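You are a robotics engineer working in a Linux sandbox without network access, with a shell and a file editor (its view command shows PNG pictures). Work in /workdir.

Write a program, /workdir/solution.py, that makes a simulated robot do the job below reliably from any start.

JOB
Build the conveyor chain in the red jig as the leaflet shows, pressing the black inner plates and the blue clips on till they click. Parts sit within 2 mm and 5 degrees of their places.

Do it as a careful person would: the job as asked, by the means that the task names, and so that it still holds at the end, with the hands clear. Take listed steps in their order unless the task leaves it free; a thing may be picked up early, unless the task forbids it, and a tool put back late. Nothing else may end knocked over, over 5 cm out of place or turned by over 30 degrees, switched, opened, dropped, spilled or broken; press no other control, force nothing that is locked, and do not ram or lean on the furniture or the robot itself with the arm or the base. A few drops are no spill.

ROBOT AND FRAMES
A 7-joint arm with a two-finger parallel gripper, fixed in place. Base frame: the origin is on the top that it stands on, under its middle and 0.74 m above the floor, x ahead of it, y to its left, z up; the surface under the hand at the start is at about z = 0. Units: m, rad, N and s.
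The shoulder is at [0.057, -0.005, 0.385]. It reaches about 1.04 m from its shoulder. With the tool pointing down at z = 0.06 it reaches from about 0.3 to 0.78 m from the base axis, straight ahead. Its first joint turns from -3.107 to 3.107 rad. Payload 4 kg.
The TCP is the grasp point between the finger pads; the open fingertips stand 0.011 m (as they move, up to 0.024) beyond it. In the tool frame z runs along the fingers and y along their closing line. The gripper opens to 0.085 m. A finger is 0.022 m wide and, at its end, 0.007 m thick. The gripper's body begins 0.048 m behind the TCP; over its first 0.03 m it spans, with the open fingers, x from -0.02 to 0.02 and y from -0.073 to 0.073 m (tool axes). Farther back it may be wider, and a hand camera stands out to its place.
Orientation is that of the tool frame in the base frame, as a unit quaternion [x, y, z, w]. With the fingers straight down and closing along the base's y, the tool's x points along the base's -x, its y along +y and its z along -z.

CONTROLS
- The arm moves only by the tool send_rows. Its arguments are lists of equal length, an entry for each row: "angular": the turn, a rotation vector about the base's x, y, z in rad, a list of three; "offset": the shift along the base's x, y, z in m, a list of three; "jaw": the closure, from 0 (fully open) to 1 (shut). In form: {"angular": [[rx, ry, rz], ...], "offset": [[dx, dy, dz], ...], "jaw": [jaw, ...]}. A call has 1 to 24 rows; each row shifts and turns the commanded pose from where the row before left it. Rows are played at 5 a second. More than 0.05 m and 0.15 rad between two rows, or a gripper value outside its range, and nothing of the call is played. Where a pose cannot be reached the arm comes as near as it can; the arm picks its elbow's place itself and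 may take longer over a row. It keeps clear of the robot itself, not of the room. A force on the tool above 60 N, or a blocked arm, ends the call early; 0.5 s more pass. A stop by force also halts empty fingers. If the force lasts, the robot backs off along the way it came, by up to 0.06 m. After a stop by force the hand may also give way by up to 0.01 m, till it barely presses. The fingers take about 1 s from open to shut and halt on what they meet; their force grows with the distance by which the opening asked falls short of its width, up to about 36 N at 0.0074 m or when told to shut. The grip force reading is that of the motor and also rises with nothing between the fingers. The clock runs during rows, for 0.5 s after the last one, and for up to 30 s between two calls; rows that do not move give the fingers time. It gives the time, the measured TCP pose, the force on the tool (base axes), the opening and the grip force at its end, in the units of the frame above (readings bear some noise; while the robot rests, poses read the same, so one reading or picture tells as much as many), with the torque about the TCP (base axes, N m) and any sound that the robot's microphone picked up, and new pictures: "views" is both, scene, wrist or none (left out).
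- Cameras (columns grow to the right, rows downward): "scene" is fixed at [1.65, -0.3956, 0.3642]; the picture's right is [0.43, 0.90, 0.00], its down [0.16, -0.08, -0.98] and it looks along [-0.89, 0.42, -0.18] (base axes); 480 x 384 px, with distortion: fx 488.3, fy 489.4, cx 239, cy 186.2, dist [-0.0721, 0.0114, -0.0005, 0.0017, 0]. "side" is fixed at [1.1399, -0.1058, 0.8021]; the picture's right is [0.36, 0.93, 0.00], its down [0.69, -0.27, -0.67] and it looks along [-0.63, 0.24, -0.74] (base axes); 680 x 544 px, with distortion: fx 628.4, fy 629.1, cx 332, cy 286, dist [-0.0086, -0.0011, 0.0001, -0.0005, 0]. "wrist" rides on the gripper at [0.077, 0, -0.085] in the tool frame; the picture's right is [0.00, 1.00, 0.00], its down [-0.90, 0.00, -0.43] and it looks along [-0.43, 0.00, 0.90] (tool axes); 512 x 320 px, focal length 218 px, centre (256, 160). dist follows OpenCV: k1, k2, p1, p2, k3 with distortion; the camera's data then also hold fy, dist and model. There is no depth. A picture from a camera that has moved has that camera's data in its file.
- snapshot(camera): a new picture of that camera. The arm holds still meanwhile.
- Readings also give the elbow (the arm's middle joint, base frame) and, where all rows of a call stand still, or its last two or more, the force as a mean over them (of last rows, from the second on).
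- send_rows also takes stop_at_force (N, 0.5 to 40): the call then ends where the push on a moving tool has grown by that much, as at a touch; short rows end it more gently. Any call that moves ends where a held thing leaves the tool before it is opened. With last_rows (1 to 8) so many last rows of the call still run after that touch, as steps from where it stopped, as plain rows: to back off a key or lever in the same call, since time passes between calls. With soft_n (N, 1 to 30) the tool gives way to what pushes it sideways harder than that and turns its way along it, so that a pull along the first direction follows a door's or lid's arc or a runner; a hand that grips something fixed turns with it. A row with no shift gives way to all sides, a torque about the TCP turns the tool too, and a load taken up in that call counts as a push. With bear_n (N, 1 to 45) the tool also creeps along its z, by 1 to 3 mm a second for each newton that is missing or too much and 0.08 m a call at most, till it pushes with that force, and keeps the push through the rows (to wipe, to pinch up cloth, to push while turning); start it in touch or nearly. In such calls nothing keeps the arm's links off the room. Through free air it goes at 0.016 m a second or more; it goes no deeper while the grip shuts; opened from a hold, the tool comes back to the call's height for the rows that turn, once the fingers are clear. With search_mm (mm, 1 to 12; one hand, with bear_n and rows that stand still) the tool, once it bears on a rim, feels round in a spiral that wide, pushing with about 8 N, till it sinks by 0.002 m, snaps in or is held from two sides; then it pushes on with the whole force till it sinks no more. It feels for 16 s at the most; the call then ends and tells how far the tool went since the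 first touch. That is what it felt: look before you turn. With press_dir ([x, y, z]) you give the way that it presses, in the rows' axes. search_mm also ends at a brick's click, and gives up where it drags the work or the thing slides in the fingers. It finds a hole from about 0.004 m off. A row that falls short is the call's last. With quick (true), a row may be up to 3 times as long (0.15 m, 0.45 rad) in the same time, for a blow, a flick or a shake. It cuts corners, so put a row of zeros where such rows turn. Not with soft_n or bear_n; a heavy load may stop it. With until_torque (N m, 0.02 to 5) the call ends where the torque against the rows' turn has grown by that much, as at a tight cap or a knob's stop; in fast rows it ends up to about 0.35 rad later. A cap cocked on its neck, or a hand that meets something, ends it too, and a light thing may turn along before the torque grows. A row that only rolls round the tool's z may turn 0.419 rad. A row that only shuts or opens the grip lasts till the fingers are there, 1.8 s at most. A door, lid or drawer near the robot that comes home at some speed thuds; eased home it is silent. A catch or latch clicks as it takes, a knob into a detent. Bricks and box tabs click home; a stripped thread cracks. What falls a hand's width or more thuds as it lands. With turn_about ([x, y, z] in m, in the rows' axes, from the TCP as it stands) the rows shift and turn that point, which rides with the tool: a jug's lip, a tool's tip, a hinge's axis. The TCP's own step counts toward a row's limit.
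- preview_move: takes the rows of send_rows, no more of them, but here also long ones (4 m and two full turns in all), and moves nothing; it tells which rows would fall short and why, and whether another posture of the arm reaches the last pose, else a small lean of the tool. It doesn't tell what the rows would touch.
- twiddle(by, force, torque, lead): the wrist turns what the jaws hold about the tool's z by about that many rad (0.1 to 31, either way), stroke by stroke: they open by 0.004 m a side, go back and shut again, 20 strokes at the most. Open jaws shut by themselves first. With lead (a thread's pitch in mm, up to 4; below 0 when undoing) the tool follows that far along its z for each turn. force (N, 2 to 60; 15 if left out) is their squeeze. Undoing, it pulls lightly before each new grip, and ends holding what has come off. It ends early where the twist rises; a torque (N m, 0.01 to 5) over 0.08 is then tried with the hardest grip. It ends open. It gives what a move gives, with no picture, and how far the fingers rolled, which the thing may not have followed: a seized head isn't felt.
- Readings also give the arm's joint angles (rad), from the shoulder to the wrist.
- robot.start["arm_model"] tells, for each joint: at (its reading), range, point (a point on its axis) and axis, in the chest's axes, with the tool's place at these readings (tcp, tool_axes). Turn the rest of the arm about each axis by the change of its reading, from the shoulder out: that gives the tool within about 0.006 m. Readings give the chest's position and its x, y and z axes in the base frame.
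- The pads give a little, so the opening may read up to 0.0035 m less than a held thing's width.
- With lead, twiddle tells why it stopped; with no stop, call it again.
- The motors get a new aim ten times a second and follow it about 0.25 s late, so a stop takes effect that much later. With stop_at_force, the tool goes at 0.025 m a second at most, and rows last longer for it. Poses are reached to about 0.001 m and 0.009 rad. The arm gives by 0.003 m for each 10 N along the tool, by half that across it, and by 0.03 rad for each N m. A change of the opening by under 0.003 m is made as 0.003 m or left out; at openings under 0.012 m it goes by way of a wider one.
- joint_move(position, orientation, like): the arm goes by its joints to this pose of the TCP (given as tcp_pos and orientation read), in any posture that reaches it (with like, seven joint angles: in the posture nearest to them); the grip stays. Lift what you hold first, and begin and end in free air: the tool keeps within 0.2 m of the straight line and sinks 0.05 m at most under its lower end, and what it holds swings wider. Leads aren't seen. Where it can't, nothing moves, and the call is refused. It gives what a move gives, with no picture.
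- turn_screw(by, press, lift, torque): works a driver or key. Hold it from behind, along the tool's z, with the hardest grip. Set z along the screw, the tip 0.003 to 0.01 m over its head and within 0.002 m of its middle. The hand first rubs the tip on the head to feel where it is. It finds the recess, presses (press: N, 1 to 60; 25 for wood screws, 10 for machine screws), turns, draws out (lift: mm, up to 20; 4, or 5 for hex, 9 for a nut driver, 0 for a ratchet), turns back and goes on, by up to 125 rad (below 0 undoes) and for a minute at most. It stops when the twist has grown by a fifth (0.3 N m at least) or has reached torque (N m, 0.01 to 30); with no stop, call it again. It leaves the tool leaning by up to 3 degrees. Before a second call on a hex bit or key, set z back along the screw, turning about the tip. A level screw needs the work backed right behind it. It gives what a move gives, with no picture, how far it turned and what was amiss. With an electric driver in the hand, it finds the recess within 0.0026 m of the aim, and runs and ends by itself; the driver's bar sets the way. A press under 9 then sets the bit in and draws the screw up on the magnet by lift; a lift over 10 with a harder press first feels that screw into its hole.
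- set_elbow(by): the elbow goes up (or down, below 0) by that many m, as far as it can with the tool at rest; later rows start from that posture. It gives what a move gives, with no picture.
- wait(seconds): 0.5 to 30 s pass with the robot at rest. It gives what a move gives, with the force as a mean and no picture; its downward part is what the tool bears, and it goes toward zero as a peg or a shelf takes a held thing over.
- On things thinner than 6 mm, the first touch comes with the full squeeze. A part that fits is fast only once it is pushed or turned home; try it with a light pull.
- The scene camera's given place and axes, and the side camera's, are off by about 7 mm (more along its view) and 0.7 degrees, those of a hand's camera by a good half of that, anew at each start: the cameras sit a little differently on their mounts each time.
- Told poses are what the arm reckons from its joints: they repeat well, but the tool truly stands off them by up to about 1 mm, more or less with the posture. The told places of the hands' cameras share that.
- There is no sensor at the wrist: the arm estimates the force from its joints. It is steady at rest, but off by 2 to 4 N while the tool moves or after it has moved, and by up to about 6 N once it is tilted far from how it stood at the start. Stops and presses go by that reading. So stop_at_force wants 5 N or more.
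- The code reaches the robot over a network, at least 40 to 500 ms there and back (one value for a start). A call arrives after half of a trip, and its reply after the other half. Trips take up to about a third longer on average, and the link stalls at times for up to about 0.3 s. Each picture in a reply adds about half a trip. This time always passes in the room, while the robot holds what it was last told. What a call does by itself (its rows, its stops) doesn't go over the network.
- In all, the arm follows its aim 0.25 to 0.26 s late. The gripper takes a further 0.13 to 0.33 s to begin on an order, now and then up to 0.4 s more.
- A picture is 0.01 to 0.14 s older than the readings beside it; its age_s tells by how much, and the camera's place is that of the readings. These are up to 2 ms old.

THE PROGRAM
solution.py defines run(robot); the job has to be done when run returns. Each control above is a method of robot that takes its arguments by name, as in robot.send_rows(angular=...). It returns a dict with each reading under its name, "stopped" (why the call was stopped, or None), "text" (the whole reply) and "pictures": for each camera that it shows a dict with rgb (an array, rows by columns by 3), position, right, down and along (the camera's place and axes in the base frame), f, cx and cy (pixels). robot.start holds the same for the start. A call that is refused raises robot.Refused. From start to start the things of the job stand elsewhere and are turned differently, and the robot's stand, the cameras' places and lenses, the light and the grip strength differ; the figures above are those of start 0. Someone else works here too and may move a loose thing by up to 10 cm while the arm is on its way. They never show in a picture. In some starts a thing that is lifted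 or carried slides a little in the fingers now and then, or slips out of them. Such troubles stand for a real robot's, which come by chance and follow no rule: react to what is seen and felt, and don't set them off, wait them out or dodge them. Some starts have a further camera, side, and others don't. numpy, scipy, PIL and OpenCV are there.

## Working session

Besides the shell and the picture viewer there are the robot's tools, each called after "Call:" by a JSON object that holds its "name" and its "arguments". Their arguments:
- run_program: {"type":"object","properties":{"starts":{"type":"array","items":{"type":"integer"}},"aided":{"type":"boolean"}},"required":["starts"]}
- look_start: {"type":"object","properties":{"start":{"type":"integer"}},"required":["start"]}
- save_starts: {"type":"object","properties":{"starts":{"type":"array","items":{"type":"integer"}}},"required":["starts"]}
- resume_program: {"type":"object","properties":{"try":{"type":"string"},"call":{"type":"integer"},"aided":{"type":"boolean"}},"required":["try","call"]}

Start 0 reads:
t: 0.0
tcp_pos: [0.5435, 0.0071, 0.297]
orientation: [0.0, 1.0, 0.001, 0.001]
ft_force: [0.0, 0.0, 0.0]
torque: [0.0, 0.0, 0.0]
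finger_gap: 0.0852
gripper_force: 0.1
joint angles: [-0.55, 0.719, -0.991, 1.524, 0.623, 1.237, 2.608]
elbow: [0.289, -0.1499, 0.7049]
chest position: [-0.0001, -0.0001, 0.3848]
chest axes: [[1.0, 0.0, 0.0], [0.0, 1.0, 0.0], [0.0, 0.0, 1.0]]
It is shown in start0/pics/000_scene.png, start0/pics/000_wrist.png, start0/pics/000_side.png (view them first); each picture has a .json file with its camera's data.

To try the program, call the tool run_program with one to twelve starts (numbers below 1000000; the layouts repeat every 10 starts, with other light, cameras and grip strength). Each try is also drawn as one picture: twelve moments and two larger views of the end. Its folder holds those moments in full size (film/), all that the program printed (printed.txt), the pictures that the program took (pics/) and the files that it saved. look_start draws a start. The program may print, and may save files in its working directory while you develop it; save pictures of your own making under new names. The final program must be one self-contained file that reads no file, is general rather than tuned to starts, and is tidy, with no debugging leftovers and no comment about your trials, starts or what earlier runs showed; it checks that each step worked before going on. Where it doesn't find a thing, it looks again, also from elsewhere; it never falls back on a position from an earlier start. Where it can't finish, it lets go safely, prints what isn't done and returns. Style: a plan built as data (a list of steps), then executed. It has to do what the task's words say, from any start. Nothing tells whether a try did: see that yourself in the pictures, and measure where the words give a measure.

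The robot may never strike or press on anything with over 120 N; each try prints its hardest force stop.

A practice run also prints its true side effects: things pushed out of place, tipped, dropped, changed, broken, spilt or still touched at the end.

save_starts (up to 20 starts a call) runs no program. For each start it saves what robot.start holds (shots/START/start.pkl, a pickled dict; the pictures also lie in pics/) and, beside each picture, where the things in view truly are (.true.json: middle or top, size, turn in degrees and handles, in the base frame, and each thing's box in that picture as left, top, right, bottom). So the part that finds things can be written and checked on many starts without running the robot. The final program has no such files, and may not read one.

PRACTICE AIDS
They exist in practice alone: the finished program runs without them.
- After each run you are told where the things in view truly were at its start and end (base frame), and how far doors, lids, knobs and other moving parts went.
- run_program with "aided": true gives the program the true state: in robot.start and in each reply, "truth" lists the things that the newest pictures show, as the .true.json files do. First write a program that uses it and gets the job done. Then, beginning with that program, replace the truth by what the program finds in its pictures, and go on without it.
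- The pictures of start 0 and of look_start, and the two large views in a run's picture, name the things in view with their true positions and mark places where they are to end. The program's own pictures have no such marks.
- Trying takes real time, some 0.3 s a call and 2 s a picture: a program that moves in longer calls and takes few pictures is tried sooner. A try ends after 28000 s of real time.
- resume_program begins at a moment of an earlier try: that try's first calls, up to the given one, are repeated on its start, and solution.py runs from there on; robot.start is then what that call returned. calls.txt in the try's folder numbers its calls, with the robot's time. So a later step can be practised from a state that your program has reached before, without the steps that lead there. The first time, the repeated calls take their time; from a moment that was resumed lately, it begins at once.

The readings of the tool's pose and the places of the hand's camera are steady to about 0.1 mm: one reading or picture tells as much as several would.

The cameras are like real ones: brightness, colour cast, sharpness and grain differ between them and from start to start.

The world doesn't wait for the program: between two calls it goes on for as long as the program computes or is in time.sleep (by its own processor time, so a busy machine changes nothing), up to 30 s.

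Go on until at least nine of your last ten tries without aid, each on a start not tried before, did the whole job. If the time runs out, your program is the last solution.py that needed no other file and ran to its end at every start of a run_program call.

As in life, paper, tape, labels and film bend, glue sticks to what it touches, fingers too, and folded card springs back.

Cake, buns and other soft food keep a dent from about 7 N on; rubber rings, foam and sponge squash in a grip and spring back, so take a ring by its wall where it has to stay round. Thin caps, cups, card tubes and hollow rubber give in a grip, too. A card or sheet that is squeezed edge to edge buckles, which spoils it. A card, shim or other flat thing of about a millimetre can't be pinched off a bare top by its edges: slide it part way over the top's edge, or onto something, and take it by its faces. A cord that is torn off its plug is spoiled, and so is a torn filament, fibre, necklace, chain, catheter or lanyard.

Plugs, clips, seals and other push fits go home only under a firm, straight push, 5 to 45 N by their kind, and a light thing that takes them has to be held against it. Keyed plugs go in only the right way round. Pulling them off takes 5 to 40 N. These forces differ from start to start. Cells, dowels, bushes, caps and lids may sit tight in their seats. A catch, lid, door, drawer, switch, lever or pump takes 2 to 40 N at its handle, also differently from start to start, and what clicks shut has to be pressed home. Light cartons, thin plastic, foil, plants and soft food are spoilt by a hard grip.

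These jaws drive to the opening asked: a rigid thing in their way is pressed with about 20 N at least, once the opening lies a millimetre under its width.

```bash
cd /workdir; ls -laR . | head -50; cat start0/pics/*.json
```

```text
.:
total 16
drwxr-xr-x  4 agent agent 4096 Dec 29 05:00 .
drwxr-xr-x 22 root  root  4096 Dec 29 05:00 ..
drwxr-xr-x  2 agent agent 4096 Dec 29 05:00 pics
drwxr-xr-x  3 agent agent 4096 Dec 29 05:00 start0

./pics:
total 8
drwxr-xr-x 2 agent agent 4096 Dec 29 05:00 .
drwxr-xr-x 4 agent agent 4096 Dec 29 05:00 ..

./start0:
total 12
drwxr-xr-x 3 agent agent 4096 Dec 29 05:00 .
drwxr-xr-x 4 agent agent 4096 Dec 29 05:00 ..
drwxr-xr-x 2 agent agent 4096 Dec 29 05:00 pics

./start0/pics:
total 1024
drwxr-xr-x 2 agent agent   4096 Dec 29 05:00 .
drwxr-xr-x 3 agent agent   4096 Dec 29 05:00 ..
-rw-r--r-- 1 agent agent    275 Jan  1  1970 000_scene.json
-rw-r--r-- 1 agent agent 290767 Jan  1  1970 000_scene.png
-rw-r--r-- 1 agent agent    276 Jan  1  1970 000_side.json
-rw-r--r-- 1 agent agent 486923 Jan  1  1970 000_side.png
-rw-r--r-- 1 agent agent    195 Jan  1  1970 000_wrist.json
-rw-r--r-- 1 agent agent 246565 Jan  1  1970 000_wrist.png
{"position": [1.65, -0.3956, 0.3642], "right": [0.4278, 0.9039, 0.0], "down": [0.1621, -0.0767, -0.9838], "along": [-0.8892, 0.4209, -0.1794], "f": 488.3, "cx": 239.0, "cy": 186.2, "fy": 489.4, "dist": [-0.0721, 0.0114, -0.0005, 0.0017, 0], "model": "radial", "age_s": 0.113}{"position": [1.1399, -0.1058, 0.8021], "right": [0.362, 0.9322, 0.0], "down": [0.6912, -0.2684, -0.671], "along": [-0.6255, 0.2429, -0.7414], "f": 628.4, "cx": 332.0, "cy": 286.0, "fy": 629.1, "dist": [-0.0086, -0.0011, 0.0001, -0.0005, 0], "model": "radial", "age_s": 0.076}{"position": [0.4667, 0.0066, 0.3823], "right": [0.0008, 1.0, 0.0016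], "down": [0.9021, -0.0014, 0.4315], "along": [0.4315, 0.0012, -0.9021], "f": 217.8, "cx": 256.0, "cy": 160.0, "age_s": 0.045}
```

View /workdir/start0/pics/000_scene.png

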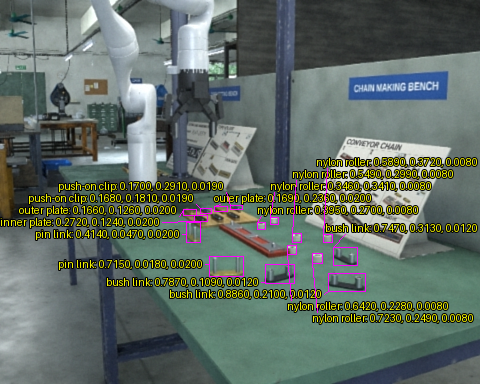

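View /workdir/start0/pics/000_wrist.png

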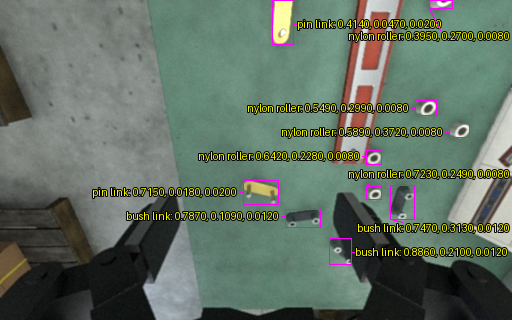

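View /workdir/start0/pics/000_side.png

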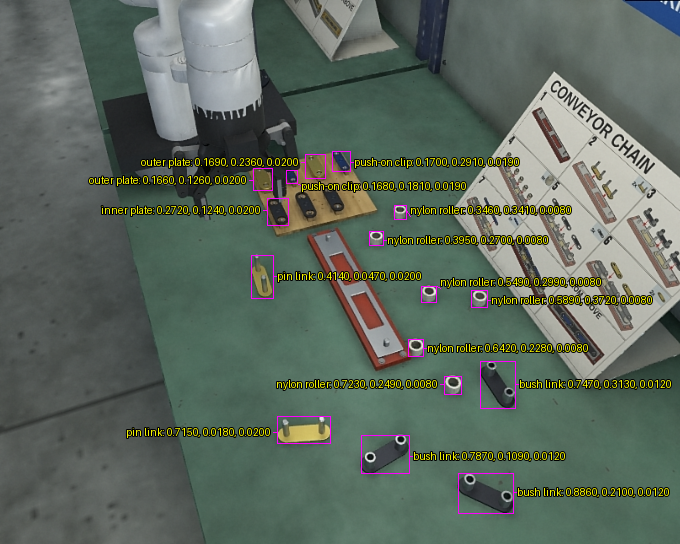

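Call:
{"name": "save_starts", "arguments": {"starts": [0,1,2,3,4,5,6,7,8,9,10,11,12,13,14,15,16,17,18,19]}}

```text
shots/0: start.pkl, pics/000_scene.true.json, pics/000_wrist.true.json, pics/000_side.true.json
shots/1: start.pkl, pics/000_scene.true.json, pics/000_wrist.true.json, pics/000_side.true.json
shots/2: start.pkl, pics/000_scene.true.json, pics/000_wrist.true.json, pics/000_side.true.json
shots/3: start.pkl, pics/000_scene.true.json, pics/000_wrist.true.json, pics/000_side.true.json
shots/4: start.pkl, pics/000_scene.true.json, pics/000_wrist.true.json, pics/000_side.true.json
shots/5: start.pkl, pics/000_scene.true.json, pics/000_wrist.true.json, pics/000_side.true.json
shots/6: start.pkl, pics/000_scene.true.json, pics/000_wrist.true.json, pics/000_side.true.json
shots/7: start.pkl, pics/000_scene.true.json, pics/000_wrist.true.json, pics/000_side.true.json
shots/8: start.pkl, pics/000_scene.true.json, pics/000_wrist.true.json, pics/000_side.true.json
shots/9: start.pkl, pics/000_scene.true.json, pics/000_wrist.true.json, pics/000_side.true.json
shots/10: start.pkl, pics/000_scene.true.json, pics/000_wrist.true.json, pics/000_side.true.json
shots/11: start.pkl, pics/000_scene.true.json, pics/000_wrist.true.json, pics/000_side.true.json
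shots/12: start.pkl, pics/000_scene.true.json, pics/000_wrist.true.json, pics/000_side.true.json
shots/13: start.pkl, pics/000_scene.true.json, pics/000_wrist.true.json, pics/000_side.true.json
shots/14: start.pkl, pics/000_scene.true.json, pics/000_wrist.true.json, pics/000_side.true.json
shots/15: start.pkl, pics/000_scene.true.json, pics/000_wrist.true.json, pics/000_side.true.json
shots/16: start.pkl, pics/000_scene.true.json, pics/000_wrist.true.json, pics/000_side.true.json
shots/17: start.pkl, pics/000_scene.true.json, pics/000_wrist.true.json, pics/000_side.true.json
shots/18: start.pkl, pics/000_scene.true.json, pics/000_wrist.true.json, pics/000_side.true.json
shots/19: start.pkl, pics/000_scene.true.json, pics/000_wrist.true.json, pics/000_side.true.json
```

```bash
cd /workdir; ls -R shots | head -40; nproc; free -g; python3 -c "import cv2, scipy, numpy; print(cv2.__version__, scipy.__version__, numpy.__version__)"; python3 --version; pip list 2>/dev/null
```

```text
shots:
0
1
10
11
12
13
14
15
16
17
18
19
2
3
4
5
6
7
8
9

shots/0:
pics
start.pkl

shots/0/pics:
000_scene.json
000_scene.png
000_scene.true.json
000_side.json
000_side.png
000_side.true.json
000_wrist.json
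000_wrist.png
000_wrist.true.json

shots/1:
pics
start.pkl
2
               total        used        free      shared  buff/cache   available
Mem:               3           0           3           0           0           3
Swap:              0           0           0
4.12.0 1.16.1 2.3.5
Python 3.13.15
```

```bash
cd /workdir; cat shots/0/pics/000_side.true.json; echo; python3 -c "
import pickle
d=pickle.load(open('shots/0/start.pkl','rb'))
for k,v in d.items():
    if k=='pictures':
        for c,p in v.items(): print(c,{a:(b.shape if a=='rgb' else b) for a,b in p.items()})
    else: print(k,v)
"; for i in $(seq 0 19); do ls shots/$i/pics/*.png | tr '\n' ' '; echo; done
```

```text
{"time_s": 0.0, "things": [{"name": "pin link", "centre": [0.414, 0.047, 0.02], "size": [0.075, 0.025, 0.04], "yaw": 176.0, "tilt": 0, "foot_top_z": [0.0, 0.04], "box": [251, 255, 273, 298]}, {"name": "outer plate", "centre": [0.166, 0.126, 0.02], "size": [0.075, 0.025, 0.004], "yaw": -1.0, "tilt": 0, "foot_top_z": [0.018, 0.022], "box": [253, 168, 272, 190]}, {"name": "pin link", "centre": [0.715, 0.018, 0.02], "size": [0.075, 0.025, 0.04], "yaw": -107.0, "tilt": 0, "foot_top_z": [0.0, 0.04], "box": [277, 416, 330, 443]}, {"name": "outer plate", "centre": [0.169, 0.236, 0.02], "size": [0.075, 0.025, 0.004], "yaw": -1.0, "tilt": 0, "foot_top_z": [0.018, 0.022], "box": [305, 154, 325, 178]}, {"name": "bush link", "centre": [0.747, 0.313, 0.012], "size": [0.075, 0.025, 0.024], "yaw": 0.0, "tilt": 0, "foot_top_z": [0.0, 0.024], "box": [480, 361, 515, 408]}, {"name": "bush link", "centre": [0.787, 0.109, 0.012], "size": [0.075, 0.025, 0.024], "yaw": 100.0, "tilt": 0, "foot_top_z": [0.0, 0.024], "box": [361, 435, 409, 473]}, {"name": "bush link", "centre": [0.886, 0.21, 0.012], "size": [0.075, 0.025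, 0.024], "yaw": 41.0, "tilt": 0, "foot_top_z": [0.0, 0.024], "box": [458, 473, 513, 513]}, {"name": "nylon roller", "centre": [0.395, 0.27, 0.008], "size": [0.023, 0.023, 0.016], "yaw": -117.0, "tilt": 0, "foot_top_z": [0.0, 0.016], "box": [369, 231, 383, 245]}, {"name": "nylon roller", "centre": [0.346, 0.341, 0.008], "size": [0.023, 0.023, 0.016], "yaw": -15.0, "tilt": 0, "foot_top_z": [0.0, 0.016], "box": [394, 205, 406, 219]}, {"name": "nylon roller", "centre": [0.642, 0.228, 0.008], "size": [0.023, 0.023, 0.016], "yaw": -166.0, "tilt": 0, "foot_top_z": [0.0, 0.016], "box": [408, 339, 423, 356]}, {"name": "nylon roller", "centre": [0.723, 0.249, 0.008], "size": [0.023, 0.023, 0.016], "yaw": -95.0, "tilt": 0, "foot_top_z": [0.0, 0.016], "box": [444, 376, 461, 394]}, {"name": "nylon roller", "centre": [0.549, 0.299, 0.008], "size": [0.023, 0.023, 0.016], "yaw": 109.0, "tilt": 0, "foot_top_z": [0.0, 0.016], "box": [421, 286, 436, 302]}, {"name": "nylon roller", "centre": [0.589, 0.372, 0.008], "size": [0.023, 0.023, 0.016], "yaw": -138.0, "tilt": 0, "foot_top_z": [0.0, 0.016], "box": [471, 290, 487, 307]}, {"name": "push-on clip", "centre": [0.168, 0.181, 0.019], "size": [0.069, 0.019, 0.002], "yaw": -1.0, "tilt": 0, "foot_top_z": [0.018, 0.02], "box": [286, 170, 297, 183]}, {"name": "push-on clip", "centre": [0.17, 0.291, 0.019], "size": [0.069, 0.019, 0.002], "yaw": -1.0, "tilt": 0, "foot_top_z": [0.018, 0.02], "box": [332, 151, 350, 171]}, {"name": "inner plate", "centre": [0.272, 0.124, 0.02], "size": [0.075, 0.025, 0.004], "yaw": -1.0, "tilt": 0, "foot_top_z": [0.018, 0.022], "box": [267, 198, 288, 225]}]}
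stopped None
text t: 0.0
tcp_pos: [0.5435, 0.0071, 0.297]
orientation: [0.0, 1.0, 0.001, 0.001]
ft_force: [0.0, 0.0, 0.0]
torque: [0.0, 0.0, 0.0]
finger_gap: 0.0852
gripper_force: 0.1
joint angles: [-0.55, 0.719, -0.991, 1.524, 0.623, 1.237, 2.608]
elbow: [0.289, -0.1499, 0.7049]
chest position: [-0.0001, -0.0001, 0.3848]
chest axes: [[1.0, 0.0, 0.0], [0.0, 1.0, 0.0], [0.0, 0.0, 1.0]]
t 0.0
tcp_pos [0.5435, 0.0071, 0.297]
orientation [0.0, 1.0, 0.001, 0.001]
ft_force [0.0, 0.0, 0.0]
torque [0.0, 0.0, 0.0]
finger_gap 0.0852
gripper_force 0.1
joint angles [-0.55, 0.719, -0.991, 1.524, 0.623, 1.237, 2.608]
elbow [0.289, -0.1499, 0.7049]
chest position [-0.0001, -0.0001, 0.3848]
chest axes [[1.0, 0.0, 0.0], [0.0, 1.0, 0.0], [0.0, 0.0, 1.0]]
scene {'position': array([ 1.65  , -0.3956,  0.3642]), 'right': array([0.4278, 0.9039, 0.    ]), 'down': array([ 0.1621, -0.0767, -0.9838]), 'along': array([-0.8892,  0.4209, -0.1794]), 'f': 488.3, 'cx': 239.0, 'cy': 186.2, 'fy': 489.4, 'dist': array([-0.0721,  0.0114, -0.0005,  0.0017,  0.    ]), 'model': 'radial', 'age_s': 0.113, 'rgb': (384, 480, 3)}
wrist {'position': array([0.4667, 0.0066, 0.3823]), 'right': array([8.0e-04, 1.0e+00, 1.6e-03]), 'down': array([ 0.9021, -0.0014,  0.4315]), 'along': array([ 0.4315,  0.0012, -0.9021]), 'f': 217.8, 'cx': 256.0, 'cy': 160.0, 'age_s': 0.045, 'rgb': (320, 512, 3)}
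side {'position': array([ 1.1399, -0.1058,  0.8021]), 'right': array([0.362 , 0.9322, 0.    ]), 'down': array([ 0.6912, -0.2684, -0.671 ]), 'along': array([-0.6255,  0.2429, -0.7414]), 'f': 628.4, 'cx': 332.0, 'cy': 286.0, 'fy': 629.1, 'dist': array([-0.0086, -0.0011,  0.0001, -0.0005,  0.    ]), 'model': 'radial', 'age_s': 0.076, 'rgb': (544, 680, 3)}
arm_model {'at': [-0.5503, 0.71925, -0.99205, 1.52315, 0.62291, 1.23814, 2.60682], 'range': [[-3.05433, 3.05433], [-2.19911, 2.19911], [-3.05433, 3.05433], [0.03491, 2.53073], [-3.05433, 3.05433], [-2.04204, 2.04204], [-3.05433, 3.05433]], 'point': [[0.06, 0.0, -0.1283], [0.0572, -0.0046, 0.0], [0.172, -0.0825, 0.1583], [0.2885, -0.1499, 0.3201], [0.4567, -0.0445, 0.2561], [0.5428, 0.0067, 0.2217], [0.5432, 0.007, 0.0543]], 'axis': [[0.0, 0.0, 1.0], [0.5229, 0.8524, 0.0], [-0.5615, 0.3445, -0.7523], [-0.2508, 0.7956, 0.5515], [-0.8144, -0.4814, 0.3241], [-0.509, 0.8607, -0.0005], [-0.0025, -0.0009, 1.0]], 'slides': [False, False, False, False, False, False, False], 'tcp': [0.5435, 0.0071, -0.0878], 'tool_axes': [[-1.0, 0.0008, -0.0025], [0.0008, 1.0, 0.0009], [0.0025, 0.0009, -1.0]]}
shots/0/pics/000_scene.png shots/0/pics/000_side.png shots/0/pics/000_wrist.png 
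shots/1/pics/000_scene.png shots/1/pics/000_side.png shots/1/pics/000_wrist.png 
shots/2/pics/000_scene.png shots/2/pics/000_side.png shots/2/pics/000_wrist.png 
shots/3/pics/000_scene.png shots/3/pics/000_side.png shots/3/pics/000_wrist.png 
shots/4/pics/000_scene.png shots/4/pics/000_side.png shots/4/pics/000_wrist.png 
shots/5/pics/000_scene.png shots/5/pics/000_side.png shots/5/pics/000_wrist.png 
shots/6/pics/000_scene.png shots/6/pics/000_side.png shots/6/pics/000_wrist.png 
shots/7/pics/000_scene.png shots/7/pics/000_side.png shots/7/pics/000_wrist.png 
shots/8/pics/000_scene.png shots/8/pics/000_side.png shots/8/pics/000_wrist.png 
shots/9/pics/000_scene.png shots/9/pics/000_side.png shots/9/pics/000_wrist.png 
shots/10/pics/000_scene.png shots/10/pics/000_side.png shots/10/pics/000_wrist.png 
shots/11/pics/000_scene.png shots/11/pics/000_side.png shots/11/pics/000_wrist.png 
shots/12/pics/000_scene.png shots/12/pics/000_side.png shots/12/pics/000_wrist.png 
shots/13/pics/000_scene.png shots/13/pics/000_side.png shots/13/pics/000_wrist.png 
shots/14/pics/000_scene.png shots/14/pics/000_side.png shots/14/pics/000_wrist.png 
shots/15/pics/000_scene.png shots/15/pics/000_side.png shots/15/pics/000_wrist.png 
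shots/16/pics/000_scene.png shots/16/pics/000_side.png shots/16/pics/000_wrist.png 
shots/17/pics/000_scene.png shots/17/pics/000_side.png shots/17/pics/000_wrist.png 
shots/18/pics/000_scene.png shots/18/pics/000_side.png shots/18/pics/000_wrist.png 
shots/19/pics/000_scene.png shots/19/pics/000_side.png shots/19/pics/000_wrist.png 
```

```bash
cd /workdir; mkdir -p tmp; python3 -c "
import cv2
im=cv2.imread('shots/0/pics/000_side.png')
cv2.imwrite('tmp/a.png',cv2.resize(im[60:420,420:680],None,fx=4,fy=4,interpolation=cv2.INTER_CUBIC))
cv2.imwrite('tmp/b.png',cv2.resize(im[130:540,220:560],None,fx=3,fy=3,interpolation=cv2.INTER_CUBIC))
"
```

```text
(no output)
```

View /workdir/tmp/a.png

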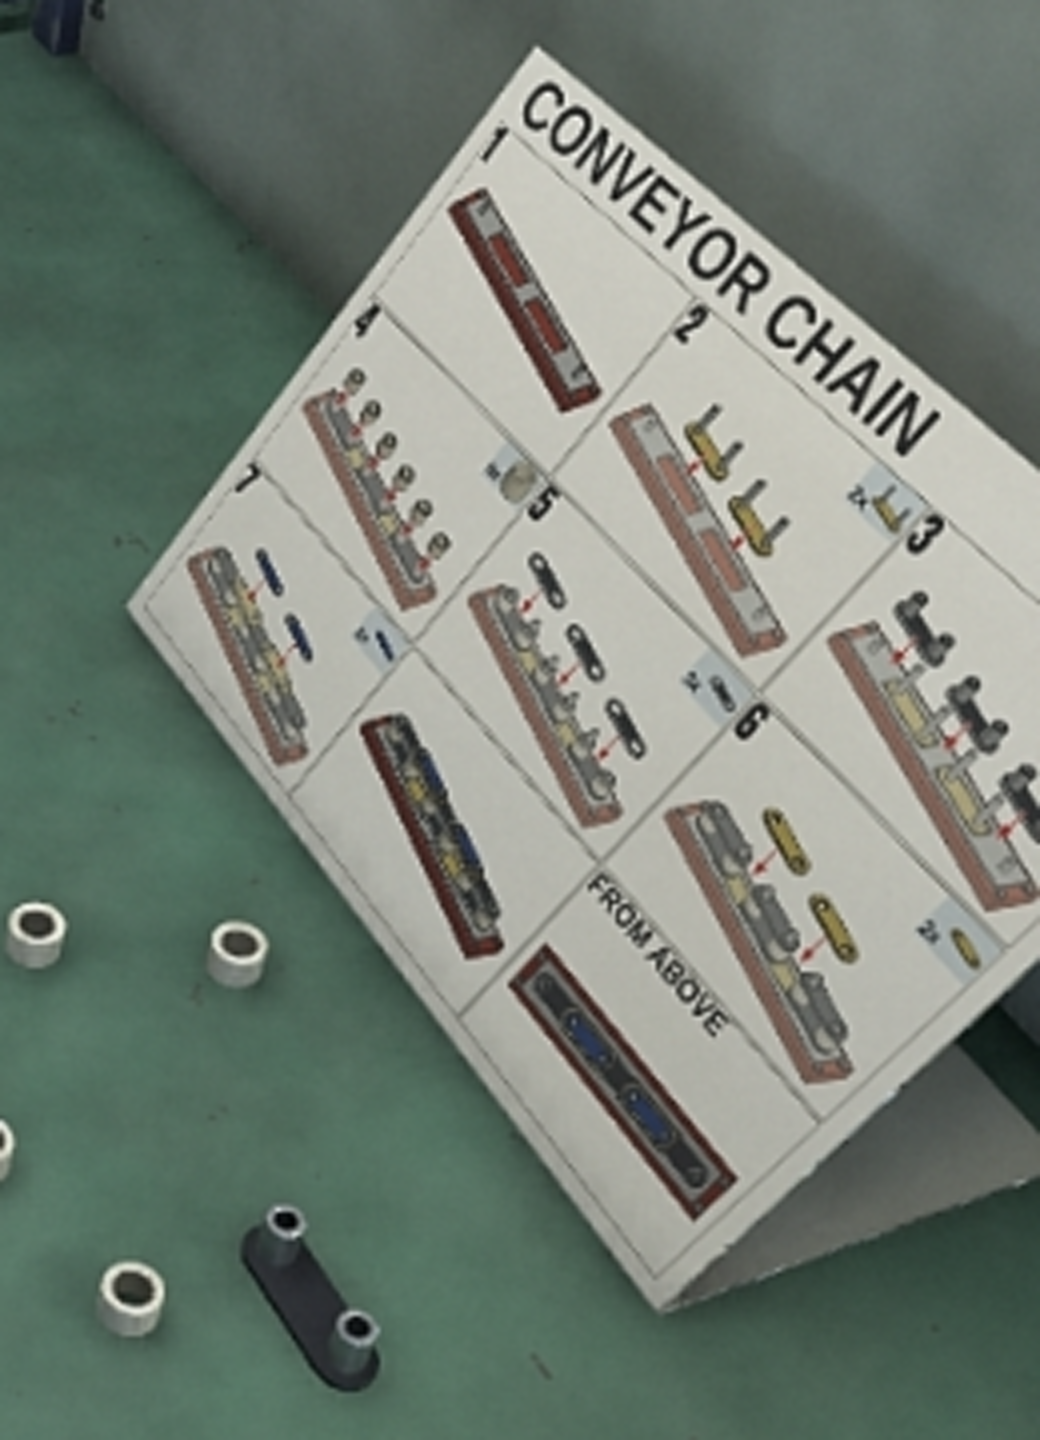

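View /workdir/tmp/b.png

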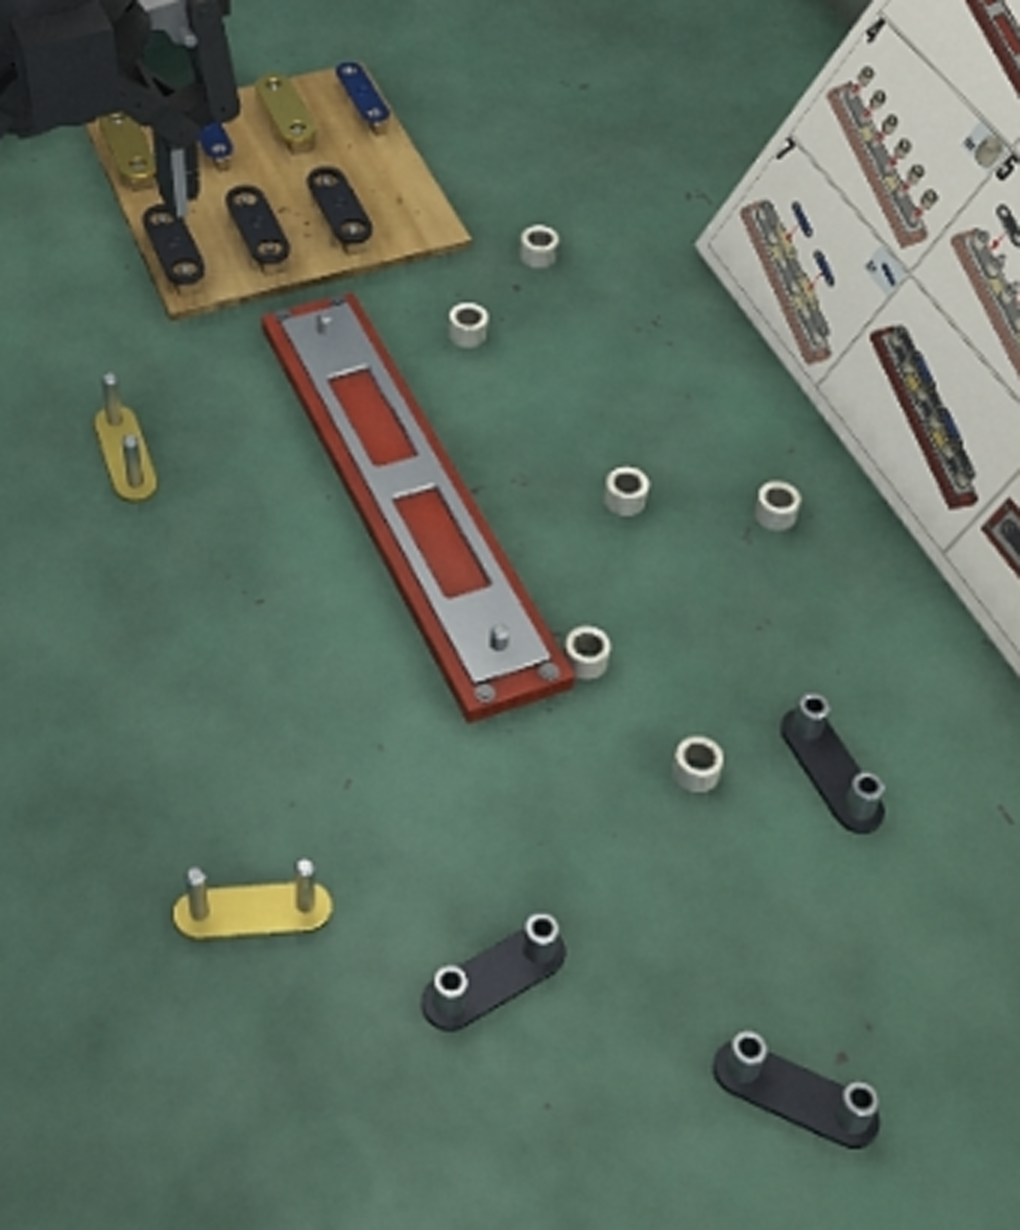

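```bash
cd /workdir; python3 -c "
import cv2,numpy as np
for k,(a,b) in enumerate([(0,4),(4,8),(8,12)]):
    ims=[cv2.imread(f'shots/{i}/pics/000_side.png') for i in range(a,b)]
    ims=[cv2.resize(i,(680,544)) for i in ims]
    cv2.imwrite(f'tmp/s{k}.png',np.vstack([np.hstack(ims[:2]),np.hstack(ims[2:])]))
ims=[cv2.imread(f'shots/{i}/pics/000_wrist.png') for i in range(12)]
print([i.shape for i in ims])
cv2.imwrite('tmp/w.png',np.vstack([np.hstack(ims[i:i+3]) for i in range(0,12,3)]))
"
python3 - <<'E'
import json,pickle
import numpy as np
np.set_printoptions(precision=3,suppress=True)
for i in range(20):
    d=pickle.load(open(f'/workdir/shots/{i}/start.pkl','rb'))
    w=d['pictures']['wrist']
    print(i,d['tcp_pos'],d['orientation'],d['chest position'],w['f'],w['cx'],w['cy'],w['position'],w['along'],list(w.keys())[7:])
E
```

```text
[(320, 512, 3), (320, 512, 3), (320, 512, 3), (320, 512, 3), (320, 512, 3), (320, 512, 3), (320, 512, 3), (320, 512, 3), (320, 512, 3), (320, 512, 3), (320, 512, 3), (320, 512, 3)]
0 [0.5435, 0.0071, 0.297] [0.0, 1.0, 0.001, 0.001] [-0.0001, -0.0001, 0.3848] 217.8 256.0 160.0 [0.467 0.007 0.382] [ 0.431  0.001 -0.902] ['age_s', 'rgb']
1 [0.4889, -0.2376, 0.3206] [0.0, 1.0, 0.0, 0.0] [-0.0002, -0.0001, 0.3848] 217.8 256.0 160.0 [ 0.412 -0.238  0.406] [ 0.431 -0.    -0.902] ['age_s', 'rgb']
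2 [0.3199, 0.416, 0.3017] [0.0, 1.0, 0.0, 0.0] [-0.0001, 0.0, 0.3849] 217.8 256.0 160.0 [0.244 0.416 0.388] [ 0.43   0.001 -0.903] ['age_s', 'rgb']
3 [0.3699, 0.3478, 0.3424] [0.0, 1.0, 0.0, 0.0] [0.0, 0.0001, 0.385] 217.8 256.0 160.0 [0.293 0.348 0.428] [ 0.43   0.    -0.903] ['age_s', 'rgb']
4 [0.4493, 0.1218, 0.2554] [0.0, 1.0, 0.0, 0.0] [0.0001, -0.0001, 0.3848] 217.8 256.0 160.0 [0.372 0.122 0.341] [ 0.43   0.001 -0.903] ['age_s', 'rgb']
5 [0.3285, -0.3233, 0.3369] [-0.001, 1.0, 0.0, 0.0] [-0.0, -0.0001, 0.3846] 217.8 256.0 160.0 [ 0.252 -0.323  0.422] [ 0.429  0.    -0.903] ['age_s', 'rgb']
6 [0.5281, 0.1252, 0.304] [0.0, 1.0, 0.0, -0.001] [0.0, 0.0, 0.3848] 217.8 256.0 160.0 [0.452 0.125 0.39 ] [ 0.428 -0.    -0.903] ['age_s', 'rgb']
7 [0.4249, 0.302, 0.3167] [0.0, 1.0, 0.0, 0.0] [-0.0001, 0.0001, 0.3849] 217.8 256.0 160.0 [0.348 0.301 0.402] [ 0.431  0.002 -0.902] ['age_s', 'rgb']
8 [0.2684, 0.419, 0.2515] [0.0, 1.0, 0.001, 0.0] [0.0, -0.0001, 0.3849] 217.8 256.0 160.0 [0.192 0.419 0.337] [ 0.429  0.001 -0.903] ['age_s', 'rgb']
9 [0.5391, 0.2138, 0.249] [0.0, 1.0, 0.0, 0.0] [-0.0003, 0.0001, 0.3848] 217.8 256.0 160.0 [0.462 0.213 0.334] [ 0.432 -0.002 -0.902] ['age_s', 'rgb']
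10 [0.5051, -0.0628, 0.2913] [0.0, 1.0, 0.0, 0.0] [0.0, -0.0002, 0.3849] 217.8 256.0 160.0 [ 0.428 -0.063  0.377] [ 0.43   0.002 -0.903] ['age_s', 'rgb']
11 [0.533, -0.1087, 0.2937] [0.0, 1.0, 0.0, 0.001] [0.0002, -0.0, 0.3847] 217.8 256.0 160.0 [ 0.456 -0.109  0.379] [ 0.432  0.001 -0.902] ['age_s', 'rgb']
12 [0.4491, 0.0979, 0.3542] [0.0, 1.0, 0.0, 0.0] [-0.0001, 0.0001, 0.3847] 217.8 256.0 160.0 [0.373 0.098 0.439] [ 0.431  0.001 -0.902] ['age_s', 'rgb']
13 [0.5426, -0.0295, 0.245] [0.0, 1.0, 0.0, 0.0] [0.0001, 0.0002, 0.3849] 217.8 256.0 160.0 [ 0.466 -0.029  0.33 ] [ 0.43  -0.    -0.903] ['age_s', 'rgb']
14 [0.3794, -0.3891, 0.2863] [0.0, 1.0, 0.0, 0.0] [0.0001, -0.0001, 0.3848] 217.8 256.0 160.0 [ 0.303 -0.389  0.372] [ 0.433  0.001 -0.902] ['age_s', 'rgb']
15 [0.2906, -0.3565, 0.3488] [0.0, 1.0, 0.0, 0.0] [0.0, -0.0001, 0.3846] 217.8 256.0 160.0 [ 0.214 -0.357  0.434] [ 0.43   0.001 -0.903] ['age_s', 'rgb']
16 [0.2606, 0.4129, 0.2465] [-0.001, 1.0, -0.001, 0.0] [-0.0002, 0.0001, 0.3848] 217.8 256.0 160.0 [0.183 0.413 0.332] [ 0.43  -0.001 -0.903] ['age_s', 'rgb']
17 [0.4917, 0.1499, 0.2772] [-0.003, 1.0, -0.001, -0.001] [0.0001, -0.0, 0.3848] 217.8 256.0 160.0 [0.415 0.15  0.363] [ 0.428  0.002 -0.904] ['age_s', 'rgb']
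18 [0.4998, -0.1335, 0.3044] [0.0, 1.0, 0.0, 0.001] [-0.0001, 0.0001, 0.3849] 217.8 256.0 160.0 [ 0.423 -0.134  0.39 ] [ 0.431 -0.    -0.902] ['age_s', 'rgb']
19 [0.5145, 0.2062, 0.2967] [0.0, 1.0, 0.0, 0.0] [0.0, -0.0, 0.3848] 217.8 256.0 160.0 [0.438 0.206 0.382] [ 0.432  0.    -0.902] ['age_s', 'rgb']
```

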